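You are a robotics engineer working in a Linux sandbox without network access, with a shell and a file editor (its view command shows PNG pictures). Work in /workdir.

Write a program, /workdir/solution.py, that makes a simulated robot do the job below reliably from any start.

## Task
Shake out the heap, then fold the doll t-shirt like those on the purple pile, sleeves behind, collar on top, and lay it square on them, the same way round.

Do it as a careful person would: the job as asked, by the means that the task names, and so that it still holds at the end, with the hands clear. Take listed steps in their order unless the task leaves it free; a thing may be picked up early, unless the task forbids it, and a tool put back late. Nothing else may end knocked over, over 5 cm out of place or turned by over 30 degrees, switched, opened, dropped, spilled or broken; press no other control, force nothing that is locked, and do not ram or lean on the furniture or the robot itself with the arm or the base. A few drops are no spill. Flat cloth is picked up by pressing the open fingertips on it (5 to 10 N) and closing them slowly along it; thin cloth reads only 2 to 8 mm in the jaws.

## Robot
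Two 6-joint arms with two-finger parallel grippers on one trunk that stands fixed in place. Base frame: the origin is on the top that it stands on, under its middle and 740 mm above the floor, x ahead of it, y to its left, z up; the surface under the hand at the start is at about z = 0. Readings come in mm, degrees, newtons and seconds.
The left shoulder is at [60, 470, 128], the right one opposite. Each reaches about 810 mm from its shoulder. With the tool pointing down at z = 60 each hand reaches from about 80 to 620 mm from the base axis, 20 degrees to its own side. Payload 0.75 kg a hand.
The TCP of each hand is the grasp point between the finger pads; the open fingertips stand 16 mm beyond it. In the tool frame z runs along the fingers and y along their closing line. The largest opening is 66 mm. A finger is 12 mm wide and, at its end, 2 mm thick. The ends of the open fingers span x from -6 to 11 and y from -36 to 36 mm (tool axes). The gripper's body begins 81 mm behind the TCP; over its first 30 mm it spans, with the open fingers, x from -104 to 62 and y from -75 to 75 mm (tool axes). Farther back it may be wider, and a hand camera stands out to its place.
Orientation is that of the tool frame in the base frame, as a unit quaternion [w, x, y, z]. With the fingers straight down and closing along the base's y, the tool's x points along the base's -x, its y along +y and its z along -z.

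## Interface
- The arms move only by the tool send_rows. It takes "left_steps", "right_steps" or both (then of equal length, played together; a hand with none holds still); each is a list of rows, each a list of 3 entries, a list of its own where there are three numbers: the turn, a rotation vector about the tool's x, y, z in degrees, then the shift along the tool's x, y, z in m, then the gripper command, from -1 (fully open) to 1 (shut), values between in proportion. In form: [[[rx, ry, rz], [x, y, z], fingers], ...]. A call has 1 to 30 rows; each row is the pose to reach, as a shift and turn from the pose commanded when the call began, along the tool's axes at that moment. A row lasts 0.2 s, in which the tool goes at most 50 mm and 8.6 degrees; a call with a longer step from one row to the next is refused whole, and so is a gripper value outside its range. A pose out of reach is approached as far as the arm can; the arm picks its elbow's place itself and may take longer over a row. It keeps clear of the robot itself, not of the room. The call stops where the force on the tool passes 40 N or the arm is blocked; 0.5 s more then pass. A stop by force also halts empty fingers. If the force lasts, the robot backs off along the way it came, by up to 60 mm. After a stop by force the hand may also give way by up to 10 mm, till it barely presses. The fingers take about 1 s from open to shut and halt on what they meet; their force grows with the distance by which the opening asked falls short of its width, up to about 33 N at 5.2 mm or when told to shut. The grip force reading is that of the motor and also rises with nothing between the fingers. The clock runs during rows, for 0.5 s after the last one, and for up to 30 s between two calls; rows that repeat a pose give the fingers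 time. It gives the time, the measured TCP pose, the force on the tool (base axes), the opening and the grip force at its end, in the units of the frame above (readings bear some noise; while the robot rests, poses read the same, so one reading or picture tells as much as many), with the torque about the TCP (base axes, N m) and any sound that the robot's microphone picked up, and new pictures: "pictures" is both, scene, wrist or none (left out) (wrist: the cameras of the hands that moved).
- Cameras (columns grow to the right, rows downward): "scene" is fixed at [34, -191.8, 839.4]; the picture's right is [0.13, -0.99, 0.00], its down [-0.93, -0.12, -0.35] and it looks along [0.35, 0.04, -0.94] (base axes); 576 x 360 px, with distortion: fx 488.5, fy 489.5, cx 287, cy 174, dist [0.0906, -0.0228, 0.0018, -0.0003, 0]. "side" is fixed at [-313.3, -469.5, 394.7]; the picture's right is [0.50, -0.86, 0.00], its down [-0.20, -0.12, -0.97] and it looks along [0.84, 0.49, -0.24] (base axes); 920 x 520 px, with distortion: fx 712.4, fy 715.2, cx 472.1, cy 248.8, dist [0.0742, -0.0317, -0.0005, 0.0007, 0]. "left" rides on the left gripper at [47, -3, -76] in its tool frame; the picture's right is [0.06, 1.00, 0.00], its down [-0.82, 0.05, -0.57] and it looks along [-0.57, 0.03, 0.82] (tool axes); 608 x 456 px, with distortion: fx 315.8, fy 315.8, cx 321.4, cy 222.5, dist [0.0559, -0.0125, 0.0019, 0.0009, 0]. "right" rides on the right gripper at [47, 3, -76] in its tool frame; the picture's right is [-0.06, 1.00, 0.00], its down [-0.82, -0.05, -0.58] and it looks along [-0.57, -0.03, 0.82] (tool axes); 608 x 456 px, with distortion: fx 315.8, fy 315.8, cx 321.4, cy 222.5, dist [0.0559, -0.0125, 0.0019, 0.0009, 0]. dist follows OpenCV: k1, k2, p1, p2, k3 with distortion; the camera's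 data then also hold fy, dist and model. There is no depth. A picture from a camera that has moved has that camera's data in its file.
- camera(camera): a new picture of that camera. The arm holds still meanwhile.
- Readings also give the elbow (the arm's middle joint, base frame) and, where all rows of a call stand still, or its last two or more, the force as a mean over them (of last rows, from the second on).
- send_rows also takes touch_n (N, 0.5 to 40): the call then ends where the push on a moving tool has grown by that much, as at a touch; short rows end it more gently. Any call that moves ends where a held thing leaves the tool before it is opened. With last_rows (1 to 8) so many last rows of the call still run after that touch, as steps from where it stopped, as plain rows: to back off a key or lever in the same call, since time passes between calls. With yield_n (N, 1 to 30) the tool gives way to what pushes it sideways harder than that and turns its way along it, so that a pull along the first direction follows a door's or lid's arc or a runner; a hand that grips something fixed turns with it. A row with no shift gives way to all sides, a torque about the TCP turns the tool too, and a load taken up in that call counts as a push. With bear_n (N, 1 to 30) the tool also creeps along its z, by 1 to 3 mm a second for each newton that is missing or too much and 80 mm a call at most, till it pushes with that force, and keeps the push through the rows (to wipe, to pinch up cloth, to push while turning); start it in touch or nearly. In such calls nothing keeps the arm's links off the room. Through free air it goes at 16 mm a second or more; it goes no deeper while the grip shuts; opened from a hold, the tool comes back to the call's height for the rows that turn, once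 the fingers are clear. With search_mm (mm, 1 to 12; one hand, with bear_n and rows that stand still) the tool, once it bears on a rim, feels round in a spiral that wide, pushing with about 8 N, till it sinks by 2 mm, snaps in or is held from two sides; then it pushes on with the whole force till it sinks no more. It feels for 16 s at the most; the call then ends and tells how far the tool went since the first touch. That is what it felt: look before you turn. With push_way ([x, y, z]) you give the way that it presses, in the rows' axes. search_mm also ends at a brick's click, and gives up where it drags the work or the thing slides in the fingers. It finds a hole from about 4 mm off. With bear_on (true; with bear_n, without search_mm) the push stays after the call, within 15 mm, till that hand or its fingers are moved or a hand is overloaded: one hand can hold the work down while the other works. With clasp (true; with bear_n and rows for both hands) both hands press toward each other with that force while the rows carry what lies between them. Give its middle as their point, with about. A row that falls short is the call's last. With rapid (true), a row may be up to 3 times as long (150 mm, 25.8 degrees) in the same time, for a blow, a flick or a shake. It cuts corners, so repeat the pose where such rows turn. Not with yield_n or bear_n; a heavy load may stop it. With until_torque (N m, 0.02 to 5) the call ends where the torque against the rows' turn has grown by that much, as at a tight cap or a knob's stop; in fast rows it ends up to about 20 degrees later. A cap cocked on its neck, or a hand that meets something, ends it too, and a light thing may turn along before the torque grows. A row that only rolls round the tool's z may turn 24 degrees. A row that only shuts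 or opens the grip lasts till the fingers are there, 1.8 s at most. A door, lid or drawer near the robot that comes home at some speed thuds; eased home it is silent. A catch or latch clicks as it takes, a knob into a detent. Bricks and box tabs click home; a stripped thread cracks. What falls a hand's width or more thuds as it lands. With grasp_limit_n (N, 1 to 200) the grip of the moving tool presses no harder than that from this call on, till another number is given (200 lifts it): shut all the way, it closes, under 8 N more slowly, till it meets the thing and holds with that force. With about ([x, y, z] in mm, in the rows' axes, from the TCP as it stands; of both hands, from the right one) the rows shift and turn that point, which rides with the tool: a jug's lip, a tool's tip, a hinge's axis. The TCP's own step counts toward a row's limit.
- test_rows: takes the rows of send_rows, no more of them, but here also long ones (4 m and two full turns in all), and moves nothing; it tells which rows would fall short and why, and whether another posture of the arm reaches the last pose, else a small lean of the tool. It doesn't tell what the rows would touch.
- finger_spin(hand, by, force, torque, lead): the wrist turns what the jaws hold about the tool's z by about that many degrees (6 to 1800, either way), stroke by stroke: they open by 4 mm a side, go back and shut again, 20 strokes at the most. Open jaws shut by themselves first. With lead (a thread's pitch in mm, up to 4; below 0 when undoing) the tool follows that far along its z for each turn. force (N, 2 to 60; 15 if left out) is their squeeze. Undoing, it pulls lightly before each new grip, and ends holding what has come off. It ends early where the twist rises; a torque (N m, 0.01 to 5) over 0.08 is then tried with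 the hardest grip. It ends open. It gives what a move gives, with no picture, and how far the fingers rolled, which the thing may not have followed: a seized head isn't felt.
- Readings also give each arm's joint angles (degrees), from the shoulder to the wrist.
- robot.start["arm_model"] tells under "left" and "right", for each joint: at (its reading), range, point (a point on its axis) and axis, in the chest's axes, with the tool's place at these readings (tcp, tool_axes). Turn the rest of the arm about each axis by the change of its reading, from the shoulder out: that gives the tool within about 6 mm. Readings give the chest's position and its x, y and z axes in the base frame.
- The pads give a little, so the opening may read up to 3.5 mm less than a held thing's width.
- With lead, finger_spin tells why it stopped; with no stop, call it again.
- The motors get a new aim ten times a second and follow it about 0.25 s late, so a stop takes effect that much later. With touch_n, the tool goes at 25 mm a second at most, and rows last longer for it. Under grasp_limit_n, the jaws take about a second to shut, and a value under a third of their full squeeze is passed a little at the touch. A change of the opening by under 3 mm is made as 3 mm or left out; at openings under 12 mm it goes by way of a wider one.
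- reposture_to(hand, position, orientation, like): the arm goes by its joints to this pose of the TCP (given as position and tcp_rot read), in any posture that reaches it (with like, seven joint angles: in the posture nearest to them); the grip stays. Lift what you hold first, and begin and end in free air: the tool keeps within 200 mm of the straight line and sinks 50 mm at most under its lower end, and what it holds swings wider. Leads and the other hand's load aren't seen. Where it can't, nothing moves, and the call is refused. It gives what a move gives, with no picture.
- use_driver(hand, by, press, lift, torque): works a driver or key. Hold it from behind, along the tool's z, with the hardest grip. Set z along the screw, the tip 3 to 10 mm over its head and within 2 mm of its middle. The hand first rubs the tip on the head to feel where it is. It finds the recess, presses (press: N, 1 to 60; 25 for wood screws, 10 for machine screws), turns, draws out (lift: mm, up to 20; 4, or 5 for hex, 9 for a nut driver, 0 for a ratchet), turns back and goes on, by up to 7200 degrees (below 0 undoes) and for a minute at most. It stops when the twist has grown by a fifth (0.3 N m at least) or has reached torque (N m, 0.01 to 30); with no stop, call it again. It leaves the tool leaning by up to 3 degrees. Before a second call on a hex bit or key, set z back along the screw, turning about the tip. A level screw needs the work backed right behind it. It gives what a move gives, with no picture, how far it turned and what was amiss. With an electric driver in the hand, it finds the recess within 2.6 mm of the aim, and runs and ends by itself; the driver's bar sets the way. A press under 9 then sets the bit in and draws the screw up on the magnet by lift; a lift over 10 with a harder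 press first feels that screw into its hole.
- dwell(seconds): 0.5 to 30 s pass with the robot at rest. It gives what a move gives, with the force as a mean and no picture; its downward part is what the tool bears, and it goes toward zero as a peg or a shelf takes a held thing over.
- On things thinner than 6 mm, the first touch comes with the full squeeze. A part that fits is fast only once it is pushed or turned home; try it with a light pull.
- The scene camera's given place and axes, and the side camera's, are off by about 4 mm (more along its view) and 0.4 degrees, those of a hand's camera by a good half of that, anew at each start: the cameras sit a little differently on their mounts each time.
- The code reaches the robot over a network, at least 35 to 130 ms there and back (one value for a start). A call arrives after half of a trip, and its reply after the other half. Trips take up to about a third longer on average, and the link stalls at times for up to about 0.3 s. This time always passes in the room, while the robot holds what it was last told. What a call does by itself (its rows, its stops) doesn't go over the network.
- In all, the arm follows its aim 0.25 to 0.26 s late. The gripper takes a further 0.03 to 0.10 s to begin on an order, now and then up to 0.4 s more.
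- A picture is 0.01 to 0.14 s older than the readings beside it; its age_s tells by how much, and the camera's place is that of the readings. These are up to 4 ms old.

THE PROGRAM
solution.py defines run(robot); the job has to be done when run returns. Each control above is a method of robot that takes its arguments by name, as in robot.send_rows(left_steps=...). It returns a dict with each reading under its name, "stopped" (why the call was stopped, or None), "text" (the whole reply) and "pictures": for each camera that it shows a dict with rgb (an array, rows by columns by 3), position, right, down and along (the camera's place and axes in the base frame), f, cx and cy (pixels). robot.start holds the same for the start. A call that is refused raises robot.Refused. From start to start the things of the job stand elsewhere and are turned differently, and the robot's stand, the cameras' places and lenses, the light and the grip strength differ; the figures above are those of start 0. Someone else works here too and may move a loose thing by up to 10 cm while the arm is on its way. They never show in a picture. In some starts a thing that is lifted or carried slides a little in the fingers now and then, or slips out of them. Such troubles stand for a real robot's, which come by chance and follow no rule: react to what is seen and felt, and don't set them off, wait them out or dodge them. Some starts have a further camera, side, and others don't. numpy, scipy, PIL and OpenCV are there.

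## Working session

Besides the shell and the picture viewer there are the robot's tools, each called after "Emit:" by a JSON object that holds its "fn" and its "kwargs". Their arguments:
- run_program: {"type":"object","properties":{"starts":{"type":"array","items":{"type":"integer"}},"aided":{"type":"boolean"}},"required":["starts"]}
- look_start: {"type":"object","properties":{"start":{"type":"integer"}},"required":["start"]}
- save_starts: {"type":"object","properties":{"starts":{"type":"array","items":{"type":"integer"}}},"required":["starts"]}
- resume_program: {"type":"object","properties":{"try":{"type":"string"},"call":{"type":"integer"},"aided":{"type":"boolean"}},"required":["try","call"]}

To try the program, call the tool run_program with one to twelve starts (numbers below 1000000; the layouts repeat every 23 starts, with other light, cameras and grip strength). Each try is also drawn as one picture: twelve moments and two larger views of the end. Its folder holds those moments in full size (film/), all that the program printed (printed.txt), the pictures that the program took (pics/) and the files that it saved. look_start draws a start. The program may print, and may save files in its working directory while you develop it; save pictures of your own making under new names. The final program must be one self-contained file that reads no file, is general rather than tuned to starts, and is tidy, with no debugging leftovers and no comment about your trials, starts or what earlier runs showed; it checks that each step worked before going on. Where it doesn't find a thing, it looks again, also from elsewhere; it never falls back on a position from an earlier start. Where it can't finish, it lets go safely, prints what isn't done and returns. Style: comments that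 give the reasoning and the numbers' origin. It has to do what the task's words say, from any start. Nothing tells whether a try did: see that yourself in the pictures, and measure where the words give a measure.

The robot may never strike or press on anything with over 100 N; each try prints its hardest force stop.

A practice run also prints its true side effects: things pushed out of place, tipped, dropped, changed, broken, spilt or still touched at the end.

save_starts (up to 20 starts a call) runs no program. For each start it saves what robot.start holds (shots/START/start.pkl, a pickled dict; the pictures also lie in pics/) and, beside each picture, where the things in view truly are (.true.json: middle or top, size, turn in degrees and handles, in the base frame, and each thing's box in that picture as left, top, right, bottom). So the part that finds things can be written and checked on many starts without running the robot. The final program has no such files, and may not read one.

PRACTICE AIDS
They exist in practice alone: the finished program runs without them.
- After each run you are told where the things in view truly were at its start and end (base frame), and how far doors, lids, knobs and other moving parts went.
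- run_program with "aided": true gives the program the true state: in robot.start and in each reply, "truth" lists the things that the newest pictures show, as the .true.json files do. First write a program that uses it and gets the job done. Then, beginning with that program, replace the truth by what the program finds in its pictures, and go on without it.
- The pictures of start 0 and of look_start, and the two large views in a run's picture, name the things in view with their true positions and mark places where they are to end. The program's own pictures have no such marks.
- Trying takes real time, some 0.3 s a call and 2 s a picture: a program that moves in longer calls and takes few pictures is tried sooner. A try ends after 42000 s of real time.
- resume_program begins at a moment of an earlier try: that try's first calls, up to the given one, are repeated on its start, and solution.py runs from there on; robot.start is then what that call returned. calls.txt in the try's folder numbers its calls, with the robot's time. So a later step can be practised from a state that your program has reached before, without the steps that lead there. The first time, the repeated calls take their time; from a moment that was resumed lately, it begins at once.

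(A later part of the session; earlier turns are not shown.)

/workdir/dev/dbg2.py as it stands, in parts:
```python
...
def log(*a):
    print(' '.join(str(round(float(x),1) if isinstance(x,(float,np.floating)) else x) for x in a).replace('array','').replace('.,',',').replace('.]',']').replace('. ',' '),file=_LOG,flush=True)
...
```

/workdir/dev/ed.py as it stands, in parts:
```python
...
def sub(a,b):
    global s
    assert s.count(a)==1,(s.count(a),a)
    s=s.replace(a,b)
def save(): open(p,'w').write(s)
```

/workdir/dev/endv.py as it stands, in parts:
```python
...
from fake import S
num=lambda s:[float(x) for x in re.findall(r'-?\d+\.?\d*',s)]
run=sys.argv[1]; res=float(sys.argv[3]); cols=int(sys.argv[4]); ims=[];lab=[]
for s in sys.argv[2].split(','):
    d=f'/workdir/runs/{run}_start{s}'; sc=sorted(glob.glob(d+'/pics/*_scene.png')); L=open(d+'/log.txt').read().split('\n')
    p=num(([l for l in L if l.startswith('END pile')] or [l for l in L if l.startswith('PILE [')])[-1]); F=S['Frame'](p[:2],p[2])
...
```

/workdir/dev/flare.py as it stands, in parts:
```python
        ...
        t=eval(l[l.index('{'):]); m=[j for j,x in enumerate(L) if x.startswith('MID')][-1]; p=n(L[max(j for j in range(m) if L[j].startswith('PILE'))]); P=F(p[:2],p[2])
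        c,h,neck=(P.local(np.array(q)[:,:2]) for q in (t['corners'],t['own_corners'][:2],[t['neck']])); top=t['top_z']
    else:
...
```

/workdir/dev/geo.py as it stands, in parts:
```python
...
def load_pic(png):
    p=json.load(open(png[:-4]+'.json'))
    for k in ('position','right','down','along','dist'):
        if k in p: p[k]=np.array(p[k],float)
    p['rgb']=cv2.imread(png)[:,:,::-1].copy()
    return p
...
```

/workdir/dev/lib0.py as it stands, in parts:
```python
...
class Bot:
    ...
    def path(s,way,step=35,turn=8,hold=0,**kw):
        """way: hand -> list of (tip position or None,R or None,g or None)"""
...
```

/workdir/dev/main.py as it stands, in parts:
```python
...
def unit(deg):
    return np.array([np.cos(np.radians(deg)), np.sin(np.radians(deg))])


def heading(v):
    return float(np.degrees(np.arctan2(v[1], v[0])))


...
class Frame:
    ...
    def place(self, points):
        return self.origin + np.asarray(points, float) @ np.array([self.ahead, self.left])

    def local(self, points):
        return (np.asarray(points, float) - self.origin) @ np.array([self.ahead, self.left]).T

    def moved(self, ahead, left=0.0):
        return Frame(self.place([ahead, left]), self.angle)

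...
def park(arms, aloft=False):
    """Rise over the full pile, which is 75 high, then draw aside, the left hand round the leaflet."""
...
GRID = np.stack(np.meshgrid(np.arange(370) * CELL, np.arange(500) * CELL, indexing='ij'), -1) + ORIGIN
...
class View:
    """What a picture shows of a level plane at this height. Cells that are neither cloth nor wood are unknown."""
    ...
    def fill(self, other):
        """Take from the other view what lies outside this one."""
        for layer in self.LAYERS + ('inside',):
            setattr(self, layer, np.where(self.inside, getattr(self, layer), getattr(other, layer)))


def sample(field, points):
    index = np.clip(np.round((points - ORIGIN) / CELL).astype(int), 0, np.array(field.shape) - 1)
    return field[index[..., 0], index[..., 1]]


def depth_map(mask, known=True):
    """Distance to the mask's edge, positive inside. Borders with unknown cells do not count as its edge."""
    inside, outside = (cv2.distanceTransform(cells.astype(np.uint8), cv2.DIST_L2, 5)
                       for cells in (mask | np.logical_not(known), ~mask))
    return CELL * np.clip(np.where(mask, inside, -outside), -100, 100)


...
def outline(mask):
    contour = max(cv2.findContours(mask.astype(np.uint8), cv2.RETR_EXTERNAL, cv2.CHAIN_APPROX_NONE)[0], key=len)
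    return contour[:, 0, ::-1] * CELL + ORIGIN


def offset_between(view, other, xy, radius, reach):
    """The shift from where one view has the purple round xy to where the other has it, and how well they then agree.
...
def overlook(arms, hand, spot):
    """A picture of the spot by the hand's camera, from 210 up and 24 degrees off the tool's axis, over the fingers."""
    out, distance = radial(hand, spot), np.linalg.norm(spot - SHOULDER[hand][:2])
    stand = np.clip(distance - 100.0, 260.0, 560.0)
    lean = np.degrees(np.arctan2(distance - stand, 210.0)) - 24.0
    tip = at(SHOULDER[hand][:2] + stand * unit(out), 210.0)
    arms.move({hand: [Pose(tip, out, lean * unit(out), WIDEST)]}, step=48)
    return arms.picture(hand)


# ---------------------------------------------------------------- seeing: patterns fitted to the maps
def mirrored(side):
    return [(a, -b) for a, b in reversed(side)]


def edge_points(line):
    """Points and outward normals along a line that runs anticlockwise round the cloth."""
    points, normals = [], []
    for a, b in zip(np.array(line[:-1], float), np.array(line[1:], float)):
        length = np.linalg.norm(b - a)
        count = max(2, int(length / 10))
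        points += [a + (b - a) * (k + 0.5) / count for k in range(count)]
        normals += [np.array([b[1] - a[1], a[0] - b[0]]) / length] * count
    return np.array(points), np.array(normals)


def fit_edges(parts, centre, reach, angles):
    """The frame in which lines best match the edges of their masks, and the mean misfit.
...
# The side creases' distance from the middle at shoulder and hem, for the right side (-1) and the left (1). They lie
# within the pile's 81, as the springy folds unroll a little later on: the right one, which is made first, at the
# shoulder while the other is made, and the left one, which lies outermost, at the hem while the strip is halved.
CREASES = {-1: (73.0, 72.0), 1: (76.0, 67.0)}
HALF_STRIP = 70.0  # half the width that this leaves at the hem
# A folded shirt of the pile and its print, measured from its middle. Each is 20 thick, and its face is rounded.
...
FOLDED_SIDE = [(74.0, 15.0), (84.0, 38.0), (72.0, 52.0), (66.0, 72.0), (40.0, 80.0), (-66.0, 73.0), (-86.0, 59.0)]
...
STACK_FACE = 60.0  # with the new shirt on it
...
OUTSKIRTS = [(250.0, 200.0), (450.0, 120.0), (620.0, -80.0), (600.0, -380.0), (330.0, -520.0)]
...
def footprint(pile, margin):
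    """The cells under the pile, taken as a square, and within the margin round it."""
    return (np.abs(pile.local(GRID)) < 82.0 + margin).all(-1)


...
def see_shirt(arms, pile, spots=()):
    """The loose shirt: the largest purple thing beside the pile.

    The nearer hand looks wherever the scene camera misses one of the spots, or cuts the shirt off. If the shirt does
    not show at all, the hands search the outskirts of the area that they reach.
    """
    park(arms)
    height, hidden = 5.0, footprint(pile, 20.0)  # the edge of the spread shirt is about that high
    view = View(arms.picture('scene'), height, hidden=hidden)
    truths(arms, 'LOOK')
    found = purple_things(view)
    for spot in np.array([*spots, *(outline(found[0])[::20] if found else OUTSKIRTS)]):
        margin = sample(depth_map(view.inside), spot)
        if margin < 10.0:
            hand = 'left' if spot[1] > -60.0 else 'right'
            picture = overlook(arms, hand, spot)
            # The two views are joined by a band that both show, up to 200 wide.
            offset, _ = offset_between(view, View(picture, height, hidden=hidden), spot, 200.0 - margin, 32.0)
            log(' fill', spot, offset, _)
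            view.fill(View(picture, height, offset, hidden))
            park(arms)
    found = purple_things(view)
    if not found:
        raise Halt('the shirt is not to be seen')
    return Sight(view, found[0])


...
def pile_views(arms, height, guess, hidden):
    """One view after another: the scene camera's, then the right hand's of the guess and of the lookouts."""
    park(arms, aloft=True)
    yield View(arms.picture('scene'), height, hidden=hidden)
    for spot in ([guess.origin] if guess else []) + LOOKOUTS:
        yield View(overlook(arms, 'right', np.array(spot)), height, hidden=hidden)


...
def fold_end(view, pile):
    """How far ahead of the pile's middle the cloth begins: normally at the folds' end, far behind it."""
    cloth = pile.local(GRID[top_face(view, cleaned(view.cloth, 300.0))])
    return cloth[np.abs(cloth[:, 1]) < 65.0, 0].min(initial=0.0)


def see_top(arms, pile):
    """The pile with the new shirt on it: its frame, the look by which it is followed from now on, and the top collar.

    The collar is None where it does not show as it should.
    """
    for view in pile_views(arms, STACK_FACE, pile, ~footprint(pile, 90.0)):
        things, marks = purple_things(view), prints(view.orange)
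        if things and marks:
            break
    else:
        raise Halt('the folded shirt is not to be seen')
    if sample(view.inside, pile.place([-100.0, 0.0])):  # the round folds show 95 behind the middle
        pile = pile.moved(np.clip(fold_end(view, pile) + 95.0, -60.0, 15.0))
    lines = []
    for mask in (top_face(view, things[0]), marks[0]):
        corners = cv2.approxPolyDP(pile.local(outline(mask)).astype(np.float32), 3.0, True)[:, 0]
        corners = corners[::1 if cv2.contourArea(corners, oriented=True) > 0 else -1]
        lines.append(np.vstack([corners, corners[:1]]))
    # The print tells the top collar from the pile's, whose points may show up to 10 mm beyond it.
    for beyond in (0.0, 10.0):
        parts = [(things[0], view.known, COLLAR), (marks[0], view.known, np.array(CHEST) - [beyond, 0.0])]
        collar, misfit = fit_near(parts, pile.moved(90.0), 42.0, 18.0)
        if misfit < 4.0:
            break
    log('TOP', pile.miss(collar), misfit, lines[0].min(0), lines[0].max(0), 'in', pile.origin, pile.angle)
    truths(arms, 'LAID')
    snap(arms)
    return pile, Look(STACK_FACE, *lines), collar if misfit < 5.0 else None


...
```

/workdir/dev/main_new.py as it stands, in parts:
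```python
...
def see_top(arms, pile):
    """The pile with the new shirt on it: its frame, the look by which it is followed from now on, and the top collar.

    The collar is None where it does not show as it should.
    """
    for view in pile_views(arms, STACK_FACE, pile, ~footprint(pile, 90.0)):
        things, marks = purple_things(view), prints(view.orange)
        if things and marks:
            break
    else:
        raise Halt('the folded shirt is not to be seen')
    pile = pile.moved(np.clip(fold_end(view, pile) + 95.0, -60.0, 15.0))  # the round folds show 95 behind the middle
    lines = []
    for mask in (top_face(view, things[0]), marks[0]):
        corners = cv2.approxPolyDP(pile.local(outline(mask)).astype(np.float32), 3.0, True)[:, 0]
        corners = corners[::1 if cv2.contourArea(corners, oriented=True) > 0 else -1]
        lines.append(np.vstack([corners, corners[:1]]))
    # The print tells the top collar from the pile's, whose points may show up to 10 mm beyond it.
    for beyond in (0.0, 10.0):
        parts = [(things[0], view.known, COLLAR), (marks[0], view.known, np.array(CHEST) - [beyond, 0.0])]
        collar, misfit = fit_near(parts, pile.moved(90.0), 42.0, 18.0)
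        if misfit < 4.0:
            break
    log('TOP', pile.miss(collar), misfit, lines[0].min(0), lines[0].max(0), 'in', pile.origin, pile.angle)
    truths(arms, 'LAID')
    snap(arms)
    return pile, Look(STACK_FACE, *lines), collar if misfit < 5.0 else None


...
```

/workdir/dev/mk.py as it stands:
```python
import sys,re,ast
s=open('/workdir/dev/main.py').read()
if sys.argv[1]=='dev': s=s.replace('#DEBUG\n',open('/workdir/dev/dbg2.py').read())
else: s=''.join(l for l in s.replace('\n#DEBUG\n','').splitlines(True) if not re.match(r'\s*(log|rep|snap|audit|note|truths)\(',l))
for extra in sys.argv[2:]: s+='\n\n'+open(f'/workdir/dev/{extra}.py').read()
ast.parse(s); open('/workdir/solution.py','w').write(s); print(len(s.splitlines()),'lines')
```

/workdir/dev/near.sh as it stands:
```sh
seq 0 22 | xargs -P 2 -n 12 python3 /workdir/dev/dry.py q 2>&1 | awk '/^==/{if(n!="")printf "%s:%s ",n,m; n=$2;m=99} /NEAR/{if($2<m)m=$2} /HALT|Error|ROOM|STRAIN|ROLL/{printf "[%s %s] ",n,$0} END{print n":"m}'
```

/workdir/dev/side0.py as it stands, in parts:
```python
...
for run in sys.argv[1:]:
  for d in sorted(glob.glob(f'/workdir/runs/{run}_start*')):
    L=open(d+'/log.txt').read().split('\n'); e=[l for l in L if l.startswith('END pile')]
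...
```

```bash
cd /workdir; cat > dev/unroll.py <<'E'
"""unroll.py runs : true hem corners (lateral) before the halving and as laid"""
import sys,glob,re,ast,numpy as np
num=lambda s:[float(x) for x in re.findall(r'-?\d+\.?\d*',s)]
for run in sys.argv[1:]:
    rows=[]
    for d in sorted(glob.glob(f'/workdir/runs/{run}_start*')):
        try: L=open(d+'/log.txt').read().split('\n')
        except: continue
        k=[i for i,l in enumerate(L) if l.startswith('LAID')]
        if not k: continue
        look=[l for l in L[:k[0]] if l.startswith('LOOK oc')][-1]; ly=[l for l in L[:k[0]] if l.startswith('lying')][-1]
        oc=np.array(ast.literal_eval(look.split('oc ')[1].split(' neck')[0]))[:,:2]; neck=np.array(ast.literal_eval(look.split('neck ')[1].split(' open')[0]))[:2]
        a=np.radians(num(ly.split('|')[2])[0]); left=np.array([-np.sin(a),np.cos(a)])
        g0=(oc[0]-oc[1])@left; l=L[k[0]]
        if "{'name'" in l:
            t=ast.literal_eval(l[l.index('{'):]); p=num([x for x in L[:k[0]] if x.startswith('PILE [')][-1]); a=np.radians(p[2]); R=np.array([[np.cos(a),np.sin(a)],[-np.sin(a),np.cos(a)]])
            o,c=((np.array(t[q])[:,:2]-p[:2])@R.T for q in('own_corners','corners'))
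        else: o,c=(np.array(ast.literal_eval(l.split(u)[1].split(v)[0]))[:,:2] for u,v in((' oc ',' neck'),(' corners ',' oc')))
        fy=c[np.argsort(c[:,0])[:2],1].mean()
        rows.append((int(d.split('start')[1]),g0,o[0,1]-o[1,1],o[0,1]-fy,o[1,1]-fy,o[0,0],o[1,0]))
    if not rows: continue
    r=np.array(rows); print(run,'gap before %.0f±%.0f after %.0f±%.0f | left %.0f±%.0f right %.0f±%.0f'%(r[:,1].mean(),r[:,1].std(),r[:,2].mean(),r[:,2].std(),r[:,3].mean(),r[:,3].std(),r[:,4].mean(),r[:,4].std()))
    print('   ',' '.join('%d:%.0f>%.0f(%.0f,%.0f)'%tuple(x[:5]) for x in r))
E
python3 dev/unroll.py 038 039 040 041 042 045 046; grep -h "^RIDGE\|^VAR" runs/039_start*/log.txt | tr '\n' ' '; ls -d runs/039* | tr '\n' ' '
```

```text
038 gap before 50±15 after 81±14 | left 55±16 right -26±15
    102:55>94(80,-14) 104:69>91(72,-19) 107:27>59(52,-7) 126:62>105(51,-54) 127:23>82(39,-43) 133:65>80(77,-2) 135:53>75(41,-34) 142:67>90(63,-27) 145:46>66(49,-17) 149:42>59(30,-28) 150:49>97(71,-26) 151:38>78(39,-39)
039 gap before 47±9 after 67±12 | left 43±18 right -25±15
    13:33>59(68,9) 14:47>60(13,-47) 154:42>65(39,-26) 155:56>78(41,-37) 158:32>55(44,-10) 16:44>47(20,-27) 17:50>82(57,-25) 21:45>62(33,-30) 22:57>71(28,-43) 23:56>90(71,-19) 24:57>72(52,-20)
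040 gap before 50±8 after 79±13 | left 43±18 right -36±10
    200:46>60(34,-25) 201:31>69(27,-42) 202:58>85(47,-38) 203:48>64(35,-29) 204:60>87(37,-50) 205:45>71(37,-33) 206:65>106(90,-16) 207:54>72(22,-51) 208:48>98(62,-36) 209:47>81(48,-33) 210:52>88(48,-41) 211:46>72(29,-43)
041 gap before 48±17 after 75±15 | left 42±9 right -34±10
    127:26>57(27,-30) 13:27>59(39,-20) 133:46>81(49,-32) 154:48>70(41,-29) 16:77>99(52,-46) 17:48>76(30,-46) 200:54>79(43,-36) 203:40>66(46,-20) 205:72>87(45,-42) 209:41>70(45,-25) 212:24>56(28,-28) 213:66>103(53,-50)
042 gap before 52±18 after 73±15 | left 39±20 right -34±15
    215:59>92(54,-38) 216:49>69(23,-46) 217:88>104(70,-34) 218:64>85(74,-11) 219:28>65(18,-47) 220:27>56(38,-19) 221:64>75(23,-52) 222:28>48(23,-26) 223:61>62(47,-15) 224:45>69(40,-29) 225:64>73(15,-59)
045 gap before 37±9 after 67±16 | left 35±14 right -31±18
    134:42>76(38,-38) 15:36>78(63,-15) 152:54>75(17,-58) 153:25>51(44,-8) 159:31>37(17,-19) 209:27>46(40,-7) 224:32>74(36,-39) 228:32>60(44,-16) 232:55>92(46,-46) 241:41>81(21,-60) 25:33>61(20,-41)
046 gap before 46±19 after 72±26 | left 30±19 right -42±19
    134:62>84(25,-59) 15:35>64(16,-49) 153:12>37(11,-27) 159:47>73(48,-25) 205:51>93(63,-31) 222:27>43(-1,-44) 228:33>66(53,-13) 240:24>29(14,-15) 241:54>64(21,-43) 252:79>119(47,-72) 255:69>103(37,-66) 256:58>88(24,-64)
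VAR 72.0 VAR 72.0 VAR 72.0 VAR 84.0 VAR 84.0 VAR 72.0 VAR 84.0 VAR 84.0 VAR 84.0 VAR 72.0 VAR 72.0 VAR 84.0 runs/039_start13 runs/039_start14 runs/039_start154 runs/039_start155 runs/039_start158 runs/039_start16 runs/039_start17 runs/039_start18 runs/039_start21 runs/039_start22 runs/039_start23 runs/039_start24 
```

```bash
cd /workdir; cat > dev/hemtrace.py <<'E'
"""hemtrace.py runs : believed hem pinch, true hem gap after each step"""
import sys,glob,re,ast,numpy as np
num=lambda s:[float(x) for x in re.findall(r'-?\d+\.?\d*',s)]
R=[]
for run in sys.argv[1:]:
    for d in sorted(glob.glob(f'/workdir/runs/{run}_start*')):
        try: L=open(d+'/log.txt').read().split('\n')
        except: continue
        fr=[i for i,l in enumerate(L) if l.startswith(' from')]
        if len(fr)!=2: continue
        def oc(i,back=False):
            rng=range(i,0,-1) if back else range(i,len(L))
            j=next(j for j in rng if L[j].startswith('LOOK oc')); return np.array(ast.literal_eval(L[j].split('oc ')[1].split(' neck')[0]))[:2,:2]
        def w(i): return [float(x) for x in re.findall(r'w=([\d.]+)',next(L[j] for j in range(i,0,-1) if L[j].startswith('pinch') and ' r ' in L[j]))][-1]
        try:
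            b=next(i for i,l in enumerate(L) if l.startswith(' band'))
            o0,o1,o2,o3=oc(fr[0],True),oc(fr[0]),oc(fr[1]),oc(b,True)
        except StopIteration: continue
        a=np.radians(num([l for l in L[:fr[0]] if l.startswith('lying')][-1].split('|')[2])[0]); left=np.array([-np.sin(a),np.cos(a)])
        a=np.radians(num([l for l in L[:b] if l.startswith('lying')][-1].split('|')[2])[0]); l3=np.array([-np.sin(a),np.cos(a)])
        g=[(o[0]-o[1])@left for o in (o0,o1,o2)]+[(o3[0]-o3[1])@l3]
        cR,cL=-num(L[fr[0]])[3],num(L[fr[1]])[3]
        R.append([cR,cL,*g,w(fr[0]),w(fr[1])])
        print(run,d.split('start')[1],'pinch R %.0f L %.0f | gap %.0f %.0f %.0f %.0f | w %.1f %.1f'%tuple(R[-1]),'| flapR %.0f flapL %.0f'%((g[0]-g[1])/2,(g[1]-g[2])/2))
R=np.array(R); print(R.mean(0).round(1),R.std(0).round(1))
fR,fL=(R[:,2]-R[:,3])/2,(R[:,3]-R[:,4])/2
print('flap R',fR.mean().round(1),fR.std().round(1),np.corrcoef(fR,R[:,0])[0,1].round(2),np.corrcoef(fR,R[:,6])[0,1].round(2),'flap L',fL.mean().round(1),fL.std().round(1),np.corrcoef(fL,R[:,1])[0,1].round(2),np.corrcoef(fL,R[:,7])[0,1].round(2),'turn',(R[:,5]-R[:,4]).mean().round(1),(R[:,5]-R[:,4]).std().round(1))
E
python3 dev/hemtrace.py 045 046; python3 dev/hemtrace.py 040 041 042 | tail -2
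```

```text
045 134 pinch R 72 L 66 | gap 258 169 50 42 | w 4.1 3.7 | flapR 44 flapL 60
045 15 pinch R 73 L 67 | gap 259 156 36 36 | w 4.7 4.3 | flapR 51 flapL 60
045 152 pinch R 71 L 67 | gap 261 157 48 54 | w 4.2 3.9 | flapR 52 flapL 54
045 153 pinch R 71 L 66 | gap 259 161 26 25 | w 3.1 4.5 | flapR 49 flapL 67
045 159 pinch R 72 L 66 | gap 256 156 35 31 | w 4.2 3.9 | flapR 50 flapL 61
045 209 pinch R 72 L 66 | gap 259 152 25 27 | w 4.6 4.0 | flapR 53 flapL 64
045 224 pinch R 72 L 66 | gap 246 144 30 32 | w 3.6 4.2 | flapR 51 flapL 57
045 228 pinch R 73 L 66 | gap 259 146 30 32 | w 3.2 4.1 | flapR 57 flapL 58
045 232 pinch R 72 L 66 | gap 260 144 53 55 | w 3.1 5.2 | flapR 58 flapL 46
045 241 pinch R 75 L 65 | gap 259 160 40 41 | w 5.1 4.0 | flapR 50 flapL 60
045 25 pinch R 71 L 67 | gap 250 162 31 33 | w 4.4 4.7 | flapR 44 flapL 65
046 134 pinch R 71 L 66 | gap 258 174 60 62 | w 4.1 5.1 | flapR 42 flapL 57
046 15 pinch R 73 L 67 | gap 259 155 36 35 | w 5.3 4.0 | flapR 52 flapL 60
046 153 pinch R 74 L 66 | gap 256 155 10 12 | w 4.6 3.9 | flapR 51 flapL 73
046 159 pinch R 73 L 67 | gap 249 157 45 47 | w 5.1 3.9 | flapR 46 flapL 56
046 205 pinch R 72 L 66 | gap 257 148 44 51 | w 3.8 3.4 | flapR 55 flapL 52
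046 222 pinch R 72 L 67 | gap 248 154 25 27 | w 4.8 4.8 | flapR 47 flapL 65
046 228 pinch R 71 L 68 | gap 258 143 34 33 | w 4.2 3.9 | flapR 57 flapL 54
046 240 pinch R 70 L 67 | gap 258 152 24 24 | w 4.1 3.1 | flapR 53 flapL 64
046 241 pinch R 74 L 68 | gap 253 158 59 54 | w 4.2 4.2 | flapR 47 flapL 49
046 252 pinch R 72 L 66 | gap 259 157 62 79 | w 3.2 4.1 | flapR 51 flapL 48
046 255 pinch R 73 L 67 | gap 247 179 64 69 | w 4.1 4.1 | flapR 34 flapL 58
046 256 pinch R 72 L 67 | gap 252 160 61 58 | w 4.3 4.9 | flapR 46 flapL 49
[ 72.2  66.5 255.6 156.4  40.3  41.7   4.2   4.2] [ 1.1  0.7  4.6  8.9 14.5 15.9  0.6  0.5]
flap R 49.6 5.4 -0.09 -0.24 flap L 58.1 6.5 -0.17 -0.19 turn 1.4 4.5
[ 69.4  68.5 254.9 146.6  47.5  49.9   4.1   4. ] [ 1.4  1.   5.7 11.7 16.1 15.3  0.4  0.6]
flap R 54.2 6.1 -0.3 0.2 flap L 49.5 9.6 0.0 -0.09 turn 2.3 3.2
```

```bash
cd /workdir; sed -n 1,30p dev/geo.py | cut -c1-200; cat > dev/fillt.py <<'E'
"""fillt.py run:start ... : for each look with a fill, collar and print as seen (shift vs turn) against the truth"""
import sys,glob,re,ast; sys.path.insert(0,'/workdir/dev')
from geo import *; from fake import S
from scipy.spatial.transform import Rotation as Rot
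num=lambda s:[float(x) for x in re.findall(r'-?\d+\.?\d*',s)]
V,F,G=S['View'],S['Frame'],S['GRID']
for a in sys.argv[1:]:
    run,s=a.split(':'); d=f'/workdir/runs/{run}_start{s}'; L=open(d+'/log.txt').read().split('\n'); pics=sorted(glob.glob(d+'/pics/*.png'))[4:]
    pairs=[(p,q) for p,q in zip(pics,pics[1:]) if p.endswith('scene.png') and not q.endswith(('scene.png','side.png')) and int(q.split('/')[-1][:3])-int(p.split('/')[-1][:3])==2 and load_pic(q)['position'][2]>200]
    fills=[i for i,l in enumerate(L) if l.startswith(' fill') and L[i-1].startswith('LOOK')]
    ks=[]
    for i in fills:
        spot=np.array(num(L[i])[:2]); ly=next((l for l in L[i:i+4] if l.startswith('lying')),None)
        if ly is None: continue
        neck=np.array(ast.literal_eval(L[i-1].split('neck ')[1].split(' open')[0]))[:2]; oc=np.array(ast.literal_eval(L[i-1].split('oc ')[1].split(' neck')[0]))[:2,:2]
        for p,q in pairs:
            if p in ks: continue
            view=V(load_pic(p),5.); pic=load_pic(q); margin=S['sample'](S['depth_map'](view.inside),spot)
            other=V(pic,5.); off,m=S['offset_between'](view,other,spot,200-margin,32.)
            if np.abs(off-num(L[i])[2:4]).max()<=2.1: break
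        else: continue
        ks.append(p); out=[]
        for mode in ('none','shift','turn'):
            view=V(load_pic(p),5.)
            if mode=='turn':
                both=view.purple&other.known&(np.linalg.norm(G-spot,axis=-1)<200-margin); c=G[both].mean(0)
                u,v=(S['at'](x,5.)-pic['position'] for x in (c+off,c)); T=Rot.from_rotvec(np.cross(u,v)/np.linalg.norm(u)/np.linalg.norm(v))
                view.fill(V(dict(pic,**{k:T.apply(pic[k]) for k in('right','down','along')}),5.))
            else: view.fill(V(pic,5.,off*(mode=='shift')))
            f=num(ly); col,mis=S['fit_near']([(S['purple_things'](view)[0],view.known,S['COLLAR'])],F(f[:2],f[8]),42.,18.)
            out.append('%s %s %.0f m%.1f'%(mode,F(col.origin,f[8]).local(neck).round(),S['wrap'](col.angle-f[8]),mis))
        print(a,q.split('/')[-1][:8],'margin %.0f'%margin,off,'|',' | '.join(out))
E
python3 dev/fillt.py 046:159 046:153 046:15 046:255 046:256 046:252 045:159 045:153 045:15 045:25 045:252 2>&1 | cut -c1-170
python3 - <<'E'
import glob,re,ast,numpy as np
num=lambda s:[float(x) for x in re.findall(r'-?\d+\.?\d*',s)]
R=[]
for d in glob.glob('/workdir/runs/04[0-2]_start*/log.txt'):
    L=open(d).read().split('\n'); k=[i for i,l in enumerate(L) if l.startswith('lying')]
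    if not k or not L[k[-1]-1].startswith('LOOK'): continue
    f=num(L[k[-1]]); n=np.array(ast.literal_eval(L[k[-1]-1].split('neck ')[1].split(' open')[0]))[:2]-f[:2]; a=np.radians(f[8]); R.append([n@[np.cos(a),np.sin(a)],n@[-np.sin(a),np.cos(a)]])
print('unfilled: neck from collar',np.mean(R,0),np.std(R,0))
E
```

```text
import numpy as np, cv2, json, pickle, glob
def load_pic(png):
    p=json.load(open(png[:-4]+'.json'))
    for k in ('position','right','down','along','dist'):
        if k in p: p[k]=np.array(p[k],float)
    p['rgb']=cv2.imread(png)[:,:,::-1].copy()
    return p
def project(p,P):
    d=np.asarray(P,float)-p['position']
    z=d@p['along']; z=np.where(z<1,1,z)
    x=d@p['right']/z; y=d@p['down']/z
    k1,k2,p1,p2,k3=p.get('dist',np.zeros(5))
    r2=np.minimum(x*x+y*y,2.5)
    s=1+k1*r2+k2*r2*r2+k3*r2**3
    xd=x*s+2*p1*x*y+p2*(r2+2*x*x); yd=y*s+p1*(r2+2*y*y)+2*p2*x*y
    return np.stack([p['cx']+p['f']*xd,p['cy']+p.get('fy',p['f'])*yd],-1)
def ortho(p,x0=0,x1=720,y0=-680,y1=400,z=0,res=1.0,interp=cv2.INTER_CUBIC):
    X,Y=np.meshgrid(np.arange(x1,x0,-res),np.arange(y1,y0,-res),indexing='ij')
    uv=project(p,np.stack([X,Y,np.full_like(X,z,dtype=float)],-1)).astype(np.float32)
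    return cv2.remap(p['rgb'],uv[...,0],uv[...,1],interp)
def grid(im,x1,y1,res,step=100):
    im=im.copy()
    h,w=im.shape[:2]
    for x in range(-1000,1000,step):
        r=int((x1-x)/res)
        if 0<=r<h: cv2.line(im,(0,r),(w,r),(0,255,255),1); cv2.putText(im,str(x),(2,r-2),0,.45,(255,255,255),1)
    for y in range(-1000,1000,step):
        c=int((y1-y)/res)
        if 0<=c<w: cv2.line(im,(c,0),(c,h),(0,255,255),1); cv2.putText(im,str(y),(c+2,12),0,.45,(255,255,255),1)
    return im
046:159 071_left margin -137 [ 12. -24.] | none [6. 9.] 4 m2.8 | shift [  5. -16.] 6 m2.6 | turn [14. -9.] 4 m1.5
046:159 080_left margin -137 [ 18. -22.] | none [ 3. 22.] 5 m3.0 | shift [11. -5.] 5 m3.1 | turn [22. -8.] 2 m2.2
046:153 071_left margin -78 [  2. -24.] | none [-7. 25.] 6 m3.0 | shift [-17.   3.] 7 m3.1 | turn [-9. -0.] 6 m2.3
046:15 073_left margin -11 [ 14. -24.] | none [-6. 30.] 13 m3.2 | shift [-5. -2.] 9 m2.3 | turn [  0. -10.] 7 m1.2
046:255 070_left margin -13 [-18. -12.] | none [-6. -3.] 1 m3.0 | shift [-7. -4.] -2 m3.1 | turn [-7. -4.] -2 m3.0
046:256 072_left margin -8 [-6. 26.] | none [-6.  4.] -2 m3.4 | shift [-5. 11.] -1 m2.1 | turn [-9.  9.] 2 m2.5
046:252 026_righ margin 6 [ -4. -10.] | none [ -8. -10.] 3 m2.0 | shift [-9. -7.] 6 m1.7 | turn [-11.  -2.] 6 m2.2
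046:252 035_left margin -8 [4. 8.] | none [-12.   4.] 5 m2.6 | shift [-10.  -1.] 2 m1.6 | turn [-10.   0.] 2 m1.7
046:252 056_left margin -10 [6. 6.] | none [-16.  -6.] 9 m3.5 | shift [-11.  -5.] 3 m1.8 | turn [-10.  -3.] 4 m1.9
046:252 076_left margin -24 [4. 4.] | none [-12.   1.] 1 m2.9 | shift [-12.   2.] 1 m2.2 | turn [-12.   1.] 1 m2.0
046:252 085_left margin -200 [32. 14.] | none [-11. -22.] 1 m1.8 | shift [ 25. -24.] 1 m1.8 | turn [ 22. -22.] -3 m1.9
046:252 094_left margin -200 [22.  8.] | none [-22. -10.] -6 m3.5 | shift [ -7. -56.] 24 m3.0 | turn [ -8. -53.] 21 m3.1
046:252 129_left margin -200 [32. 12.] | none [-22. -10.] -3 m3.5 | shift [  8. -13.] 0 m3.5 | turn [ 20. -33.] -3 m2.9
045:153 070_left margin -78 [  2. -22.] | none [-5. 14.] 2 m3.3 | shift [-15.  -7.] 2 m3.2 | turn [-9.  1.] 5 m2.8
045:15 074_left margin -11 [  8. -28.] | none [-2. -9.] 4 m3.2 | shift [-8. -9.] 12 m2.2 | turn [-5. -7.] 7 m1.4
045:25 026_left margin -60 [-30.  -2.] | none [ -4. -23.] 5 m1.4 | shift [-16.   2.] 6 m1.4 | turn [-16.  -3.] 6 m1.4
045:25 035_left margin -60 [-32.  -4.] | none [ -2. -24.] 6 m1.4 | shift [-16.   8.] 6 m1.4 | turn [-16.  -3.] 10 m1.5
045:25 056_left margin -58 [-30.  -4.] | none [ -2. -23.] 1 m1.3 | shift [-15.   5.] 1 m1.4 | turn [-16.   1.] 3 m1.6
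045:25 076_left margin -56 [-26.   4.] | none [ -4. -23.] 0 m1.5 | shift [-8.  5.] -1 m1.4 | turn [-8. -0.] 2 m1.5
045:25 085_left margin -12 [-22.  -8.] | none [-60.   6.] -12 m4.0 | shift [-13.   4.] -1 m3.1 | turn [-14.   4.] 1 m3.0
unfilled: neck from collar [-10.14256518  -3.39422992] [7.49586601 5.73242915]
```

```bash
cd /workdir; python3 - <<'E'
import glob,re,numpy as np
num=lambda s:[float(x) for x in re.findall(r'-?\d+\.?\d*',s)]
M=[]
for d in sorted(glob.glob('/workdir/runs/04[1-6]_start*/log.txt')):
    L=open(d).read().split('\n'); top=next((i for i,l in enumerate(L) if l.startswith('TOP')),1e9)
    r=[(i>top,*num(l)[3:5]) for i,l in enumerate(L) if l.startswith('PILE [')]
    M+=r
    bad=[('stack' if a else 'pile',m,k) for a,m,k in r if m>5.8 and k>.65]
    if bad: print(d.split('/')[-2],bad)
M=np.array(M); ok=M[:,2]>.65
for a in (0,1): print(a,np.percentile(M[ok&(M[:,0]==a),1],[50,90,97,99]))
E
```

```text
045_start241 [('stack', 6.4, 1.0)]
046_start241 [('stack', 7.4, 1.0)]
046_start252 [('stack', 7.2, 1.0), ('stack', 8.1, 1.0), ('stack', 8.1, 1.0), ('stack', 7.4, 1.0), ('stack', 5.9, 0.8), ('stack', 8.6, 1.0), ('stack', 7.4, 1.0), ('stack', 7.3, 0.9), ('stack', 7.2, 1.0), ('stack', 6.7, 0.9), ('stack', 7.1, 1.0), ('stack', 6.9, 1.0), ('stack', 7.1, 1.0), ('stack', 7.1, 1.0), ('stack', 7.0, 0.9), ('stack', 7.8, 1.0), ('stack', 7.1, 0.9), ('stack', 6.6, 0.9), ('stack', 7.5, 1.0), ('stack', 7.6, 1.0), ('stack', 7.3, 0.9)]
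0 [3.4  4.16 4.5  4.6 ]
1 [3.15  6.93  7.469 8.1  ]
```

```bash
cd /workdir; cat dev/ed.py; python3 - <<'E'
exec(open('/workdir/dev/ed.py').read())
sub('''    return arms.picture(hand)


# ---------------------------------------------------------------- seeing: patterns''','''    return arms.picture(hand)


def fill_in(arms, view, spots, hidden):
    """Let the nearer hand look wherever the view misses one of the spots, or nearly so.

    It aims half way back to the view's border, so that the two views share a band by which they are joined.
    """
    for spot in spots:
        beyond = -sample(depth_map(view.inside), spot)
        if beyond > -10.0:
            aim = spot + 0.5 * beyond * unit(heading(GRID[view.inside].mean(0) - spot))
            picture = overlook(arms, 'left' if spot[1] > -60.0 else 'right', aim)
            offset, _ = offset_between(view, View(picture, view.height, hidden=hidden), spot, beyond + 200.0, 40.0)
            log(' fill', spot, offset, _)
            view.fill(View(picture, view.height, offset, hidden))
            park(arms)


# ---------------------------------------------------------------- seeing: patterns''')
sub('''    The nearer hand looks wherever the scene camera misses one of the spots, or cuts the shirt off. If the shirt does
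    not show at all, the hands search the outskirts of the area that they reach.
    """
    park(arms)
    height, hidden = 5.0, footprint(pile, 20.0)  # the edge of the spread shirt is about that high
    view = View(arms.picture('scene'), height, hidden=hidden)
''','''    The view is filled in where it misses one of the spots or cuts the shirt off. If the shirt does not show at all,
    the hands search the outskirts of the area that they reach.
    """
    park(arms)
    hidden = footprint(pile, 20.0)
    view = View(arms.picture('scene'), 5.0, hidden=hidden)  # the edge of the spread shirt is about that high
''')
sub('''    for spot in np.array([*spots, *(outline(found[0])[::20] if found else OUTSKIRTS)]):
        margin = sample(depth_map(view.inside), spot)
        if margin < 10.0:
            hand = 'left' if spot[1] > -60.0 else 'right'
            picture = overlook(arms, hand, spot)
            # The two views are joined by a band that both show, up to 200 wide.
            offset, _ = offset_between(view, View(picture, height, hidden=hidden), spot, 200.0 - margin, 32.0)
            log(' fill', spot, offset, _)
            view.fill(View(picture, height, offset, hidden))
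            park(arms)
''','''    fill_in(arms, view, np.array([*spots, *(outline(found[0])[::20] if found else OUTSKIRTS)]), hidden)
''')
sub('''    for view in pile_views(arms, STACK_FACE, pile, ~footprint(pile, 90.0)):
        things''','''    aside = ~footprint(pile, 90.0)
    for view in pile_views(arms, STACK_FACE, pile, aside):
        fill_in(arms, view, pile.place(mirrored(FOLDED_SIDE) + FOLDED_SIDE), aside)
        things''')
sub('''    if sample(view.inside, pile.place([-100.0, 0.0])):  # the round folds show 95 behind the middle
        pile = pile.moved(np.clip(fold_end(view, pile) + 95.0, -60.0, 15.0))
''','''    pile = pile.moved(np.clip(fold_end(view, pile) + 95.0, -60.0, 15.0))  # the round folds show 95 behind the middle
''')
sub('''CREASES = {-1: (73.0, 72.0), 1: (76.0, 67.0)}
HALF_STRIP = 70.0''','''CREASES = {-1: (73.0, 66.0), 1: (77.0, 62.0)}
HALF_STRIP = 66.0''')
sub('''# within the pile's 81, as the springy folds unroll a little later on: the right one, which is made first, at the
# shoulder while the other is made, and the left one, which lies outermost, at the hem while the strip is halved.
''','''# within the pile's 81, as the springy folds unroll later on: the right one, which is made first, a little while the
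# other is made, and both by up to 20 mm at the hem while the strip is halved. The hem has to stay hidden even so.
''')
save()
E
python3 dev/mk.py dev; sh dev/near.sh 2>&1 | tail -8
```

```text
p='/workdir/dev/main.py'; s=open(p).read()
def sub(a,b):
    global s
    assert s.count(a)==1,(s.count(a),a)
    s=s.replace(a,b)
def save(): open(p,'w').write(s)
1393 lines
12:99 13:99 14:99 15:99 16:13.8 17:99 18:17.8 19:99 20:9.2 21:99 22:99 0:13.0 1:99 2:99 3:12.5 4:14.3 5:15.6 6:99 7:99 8:14.5 9:99 10:99 11:99
```

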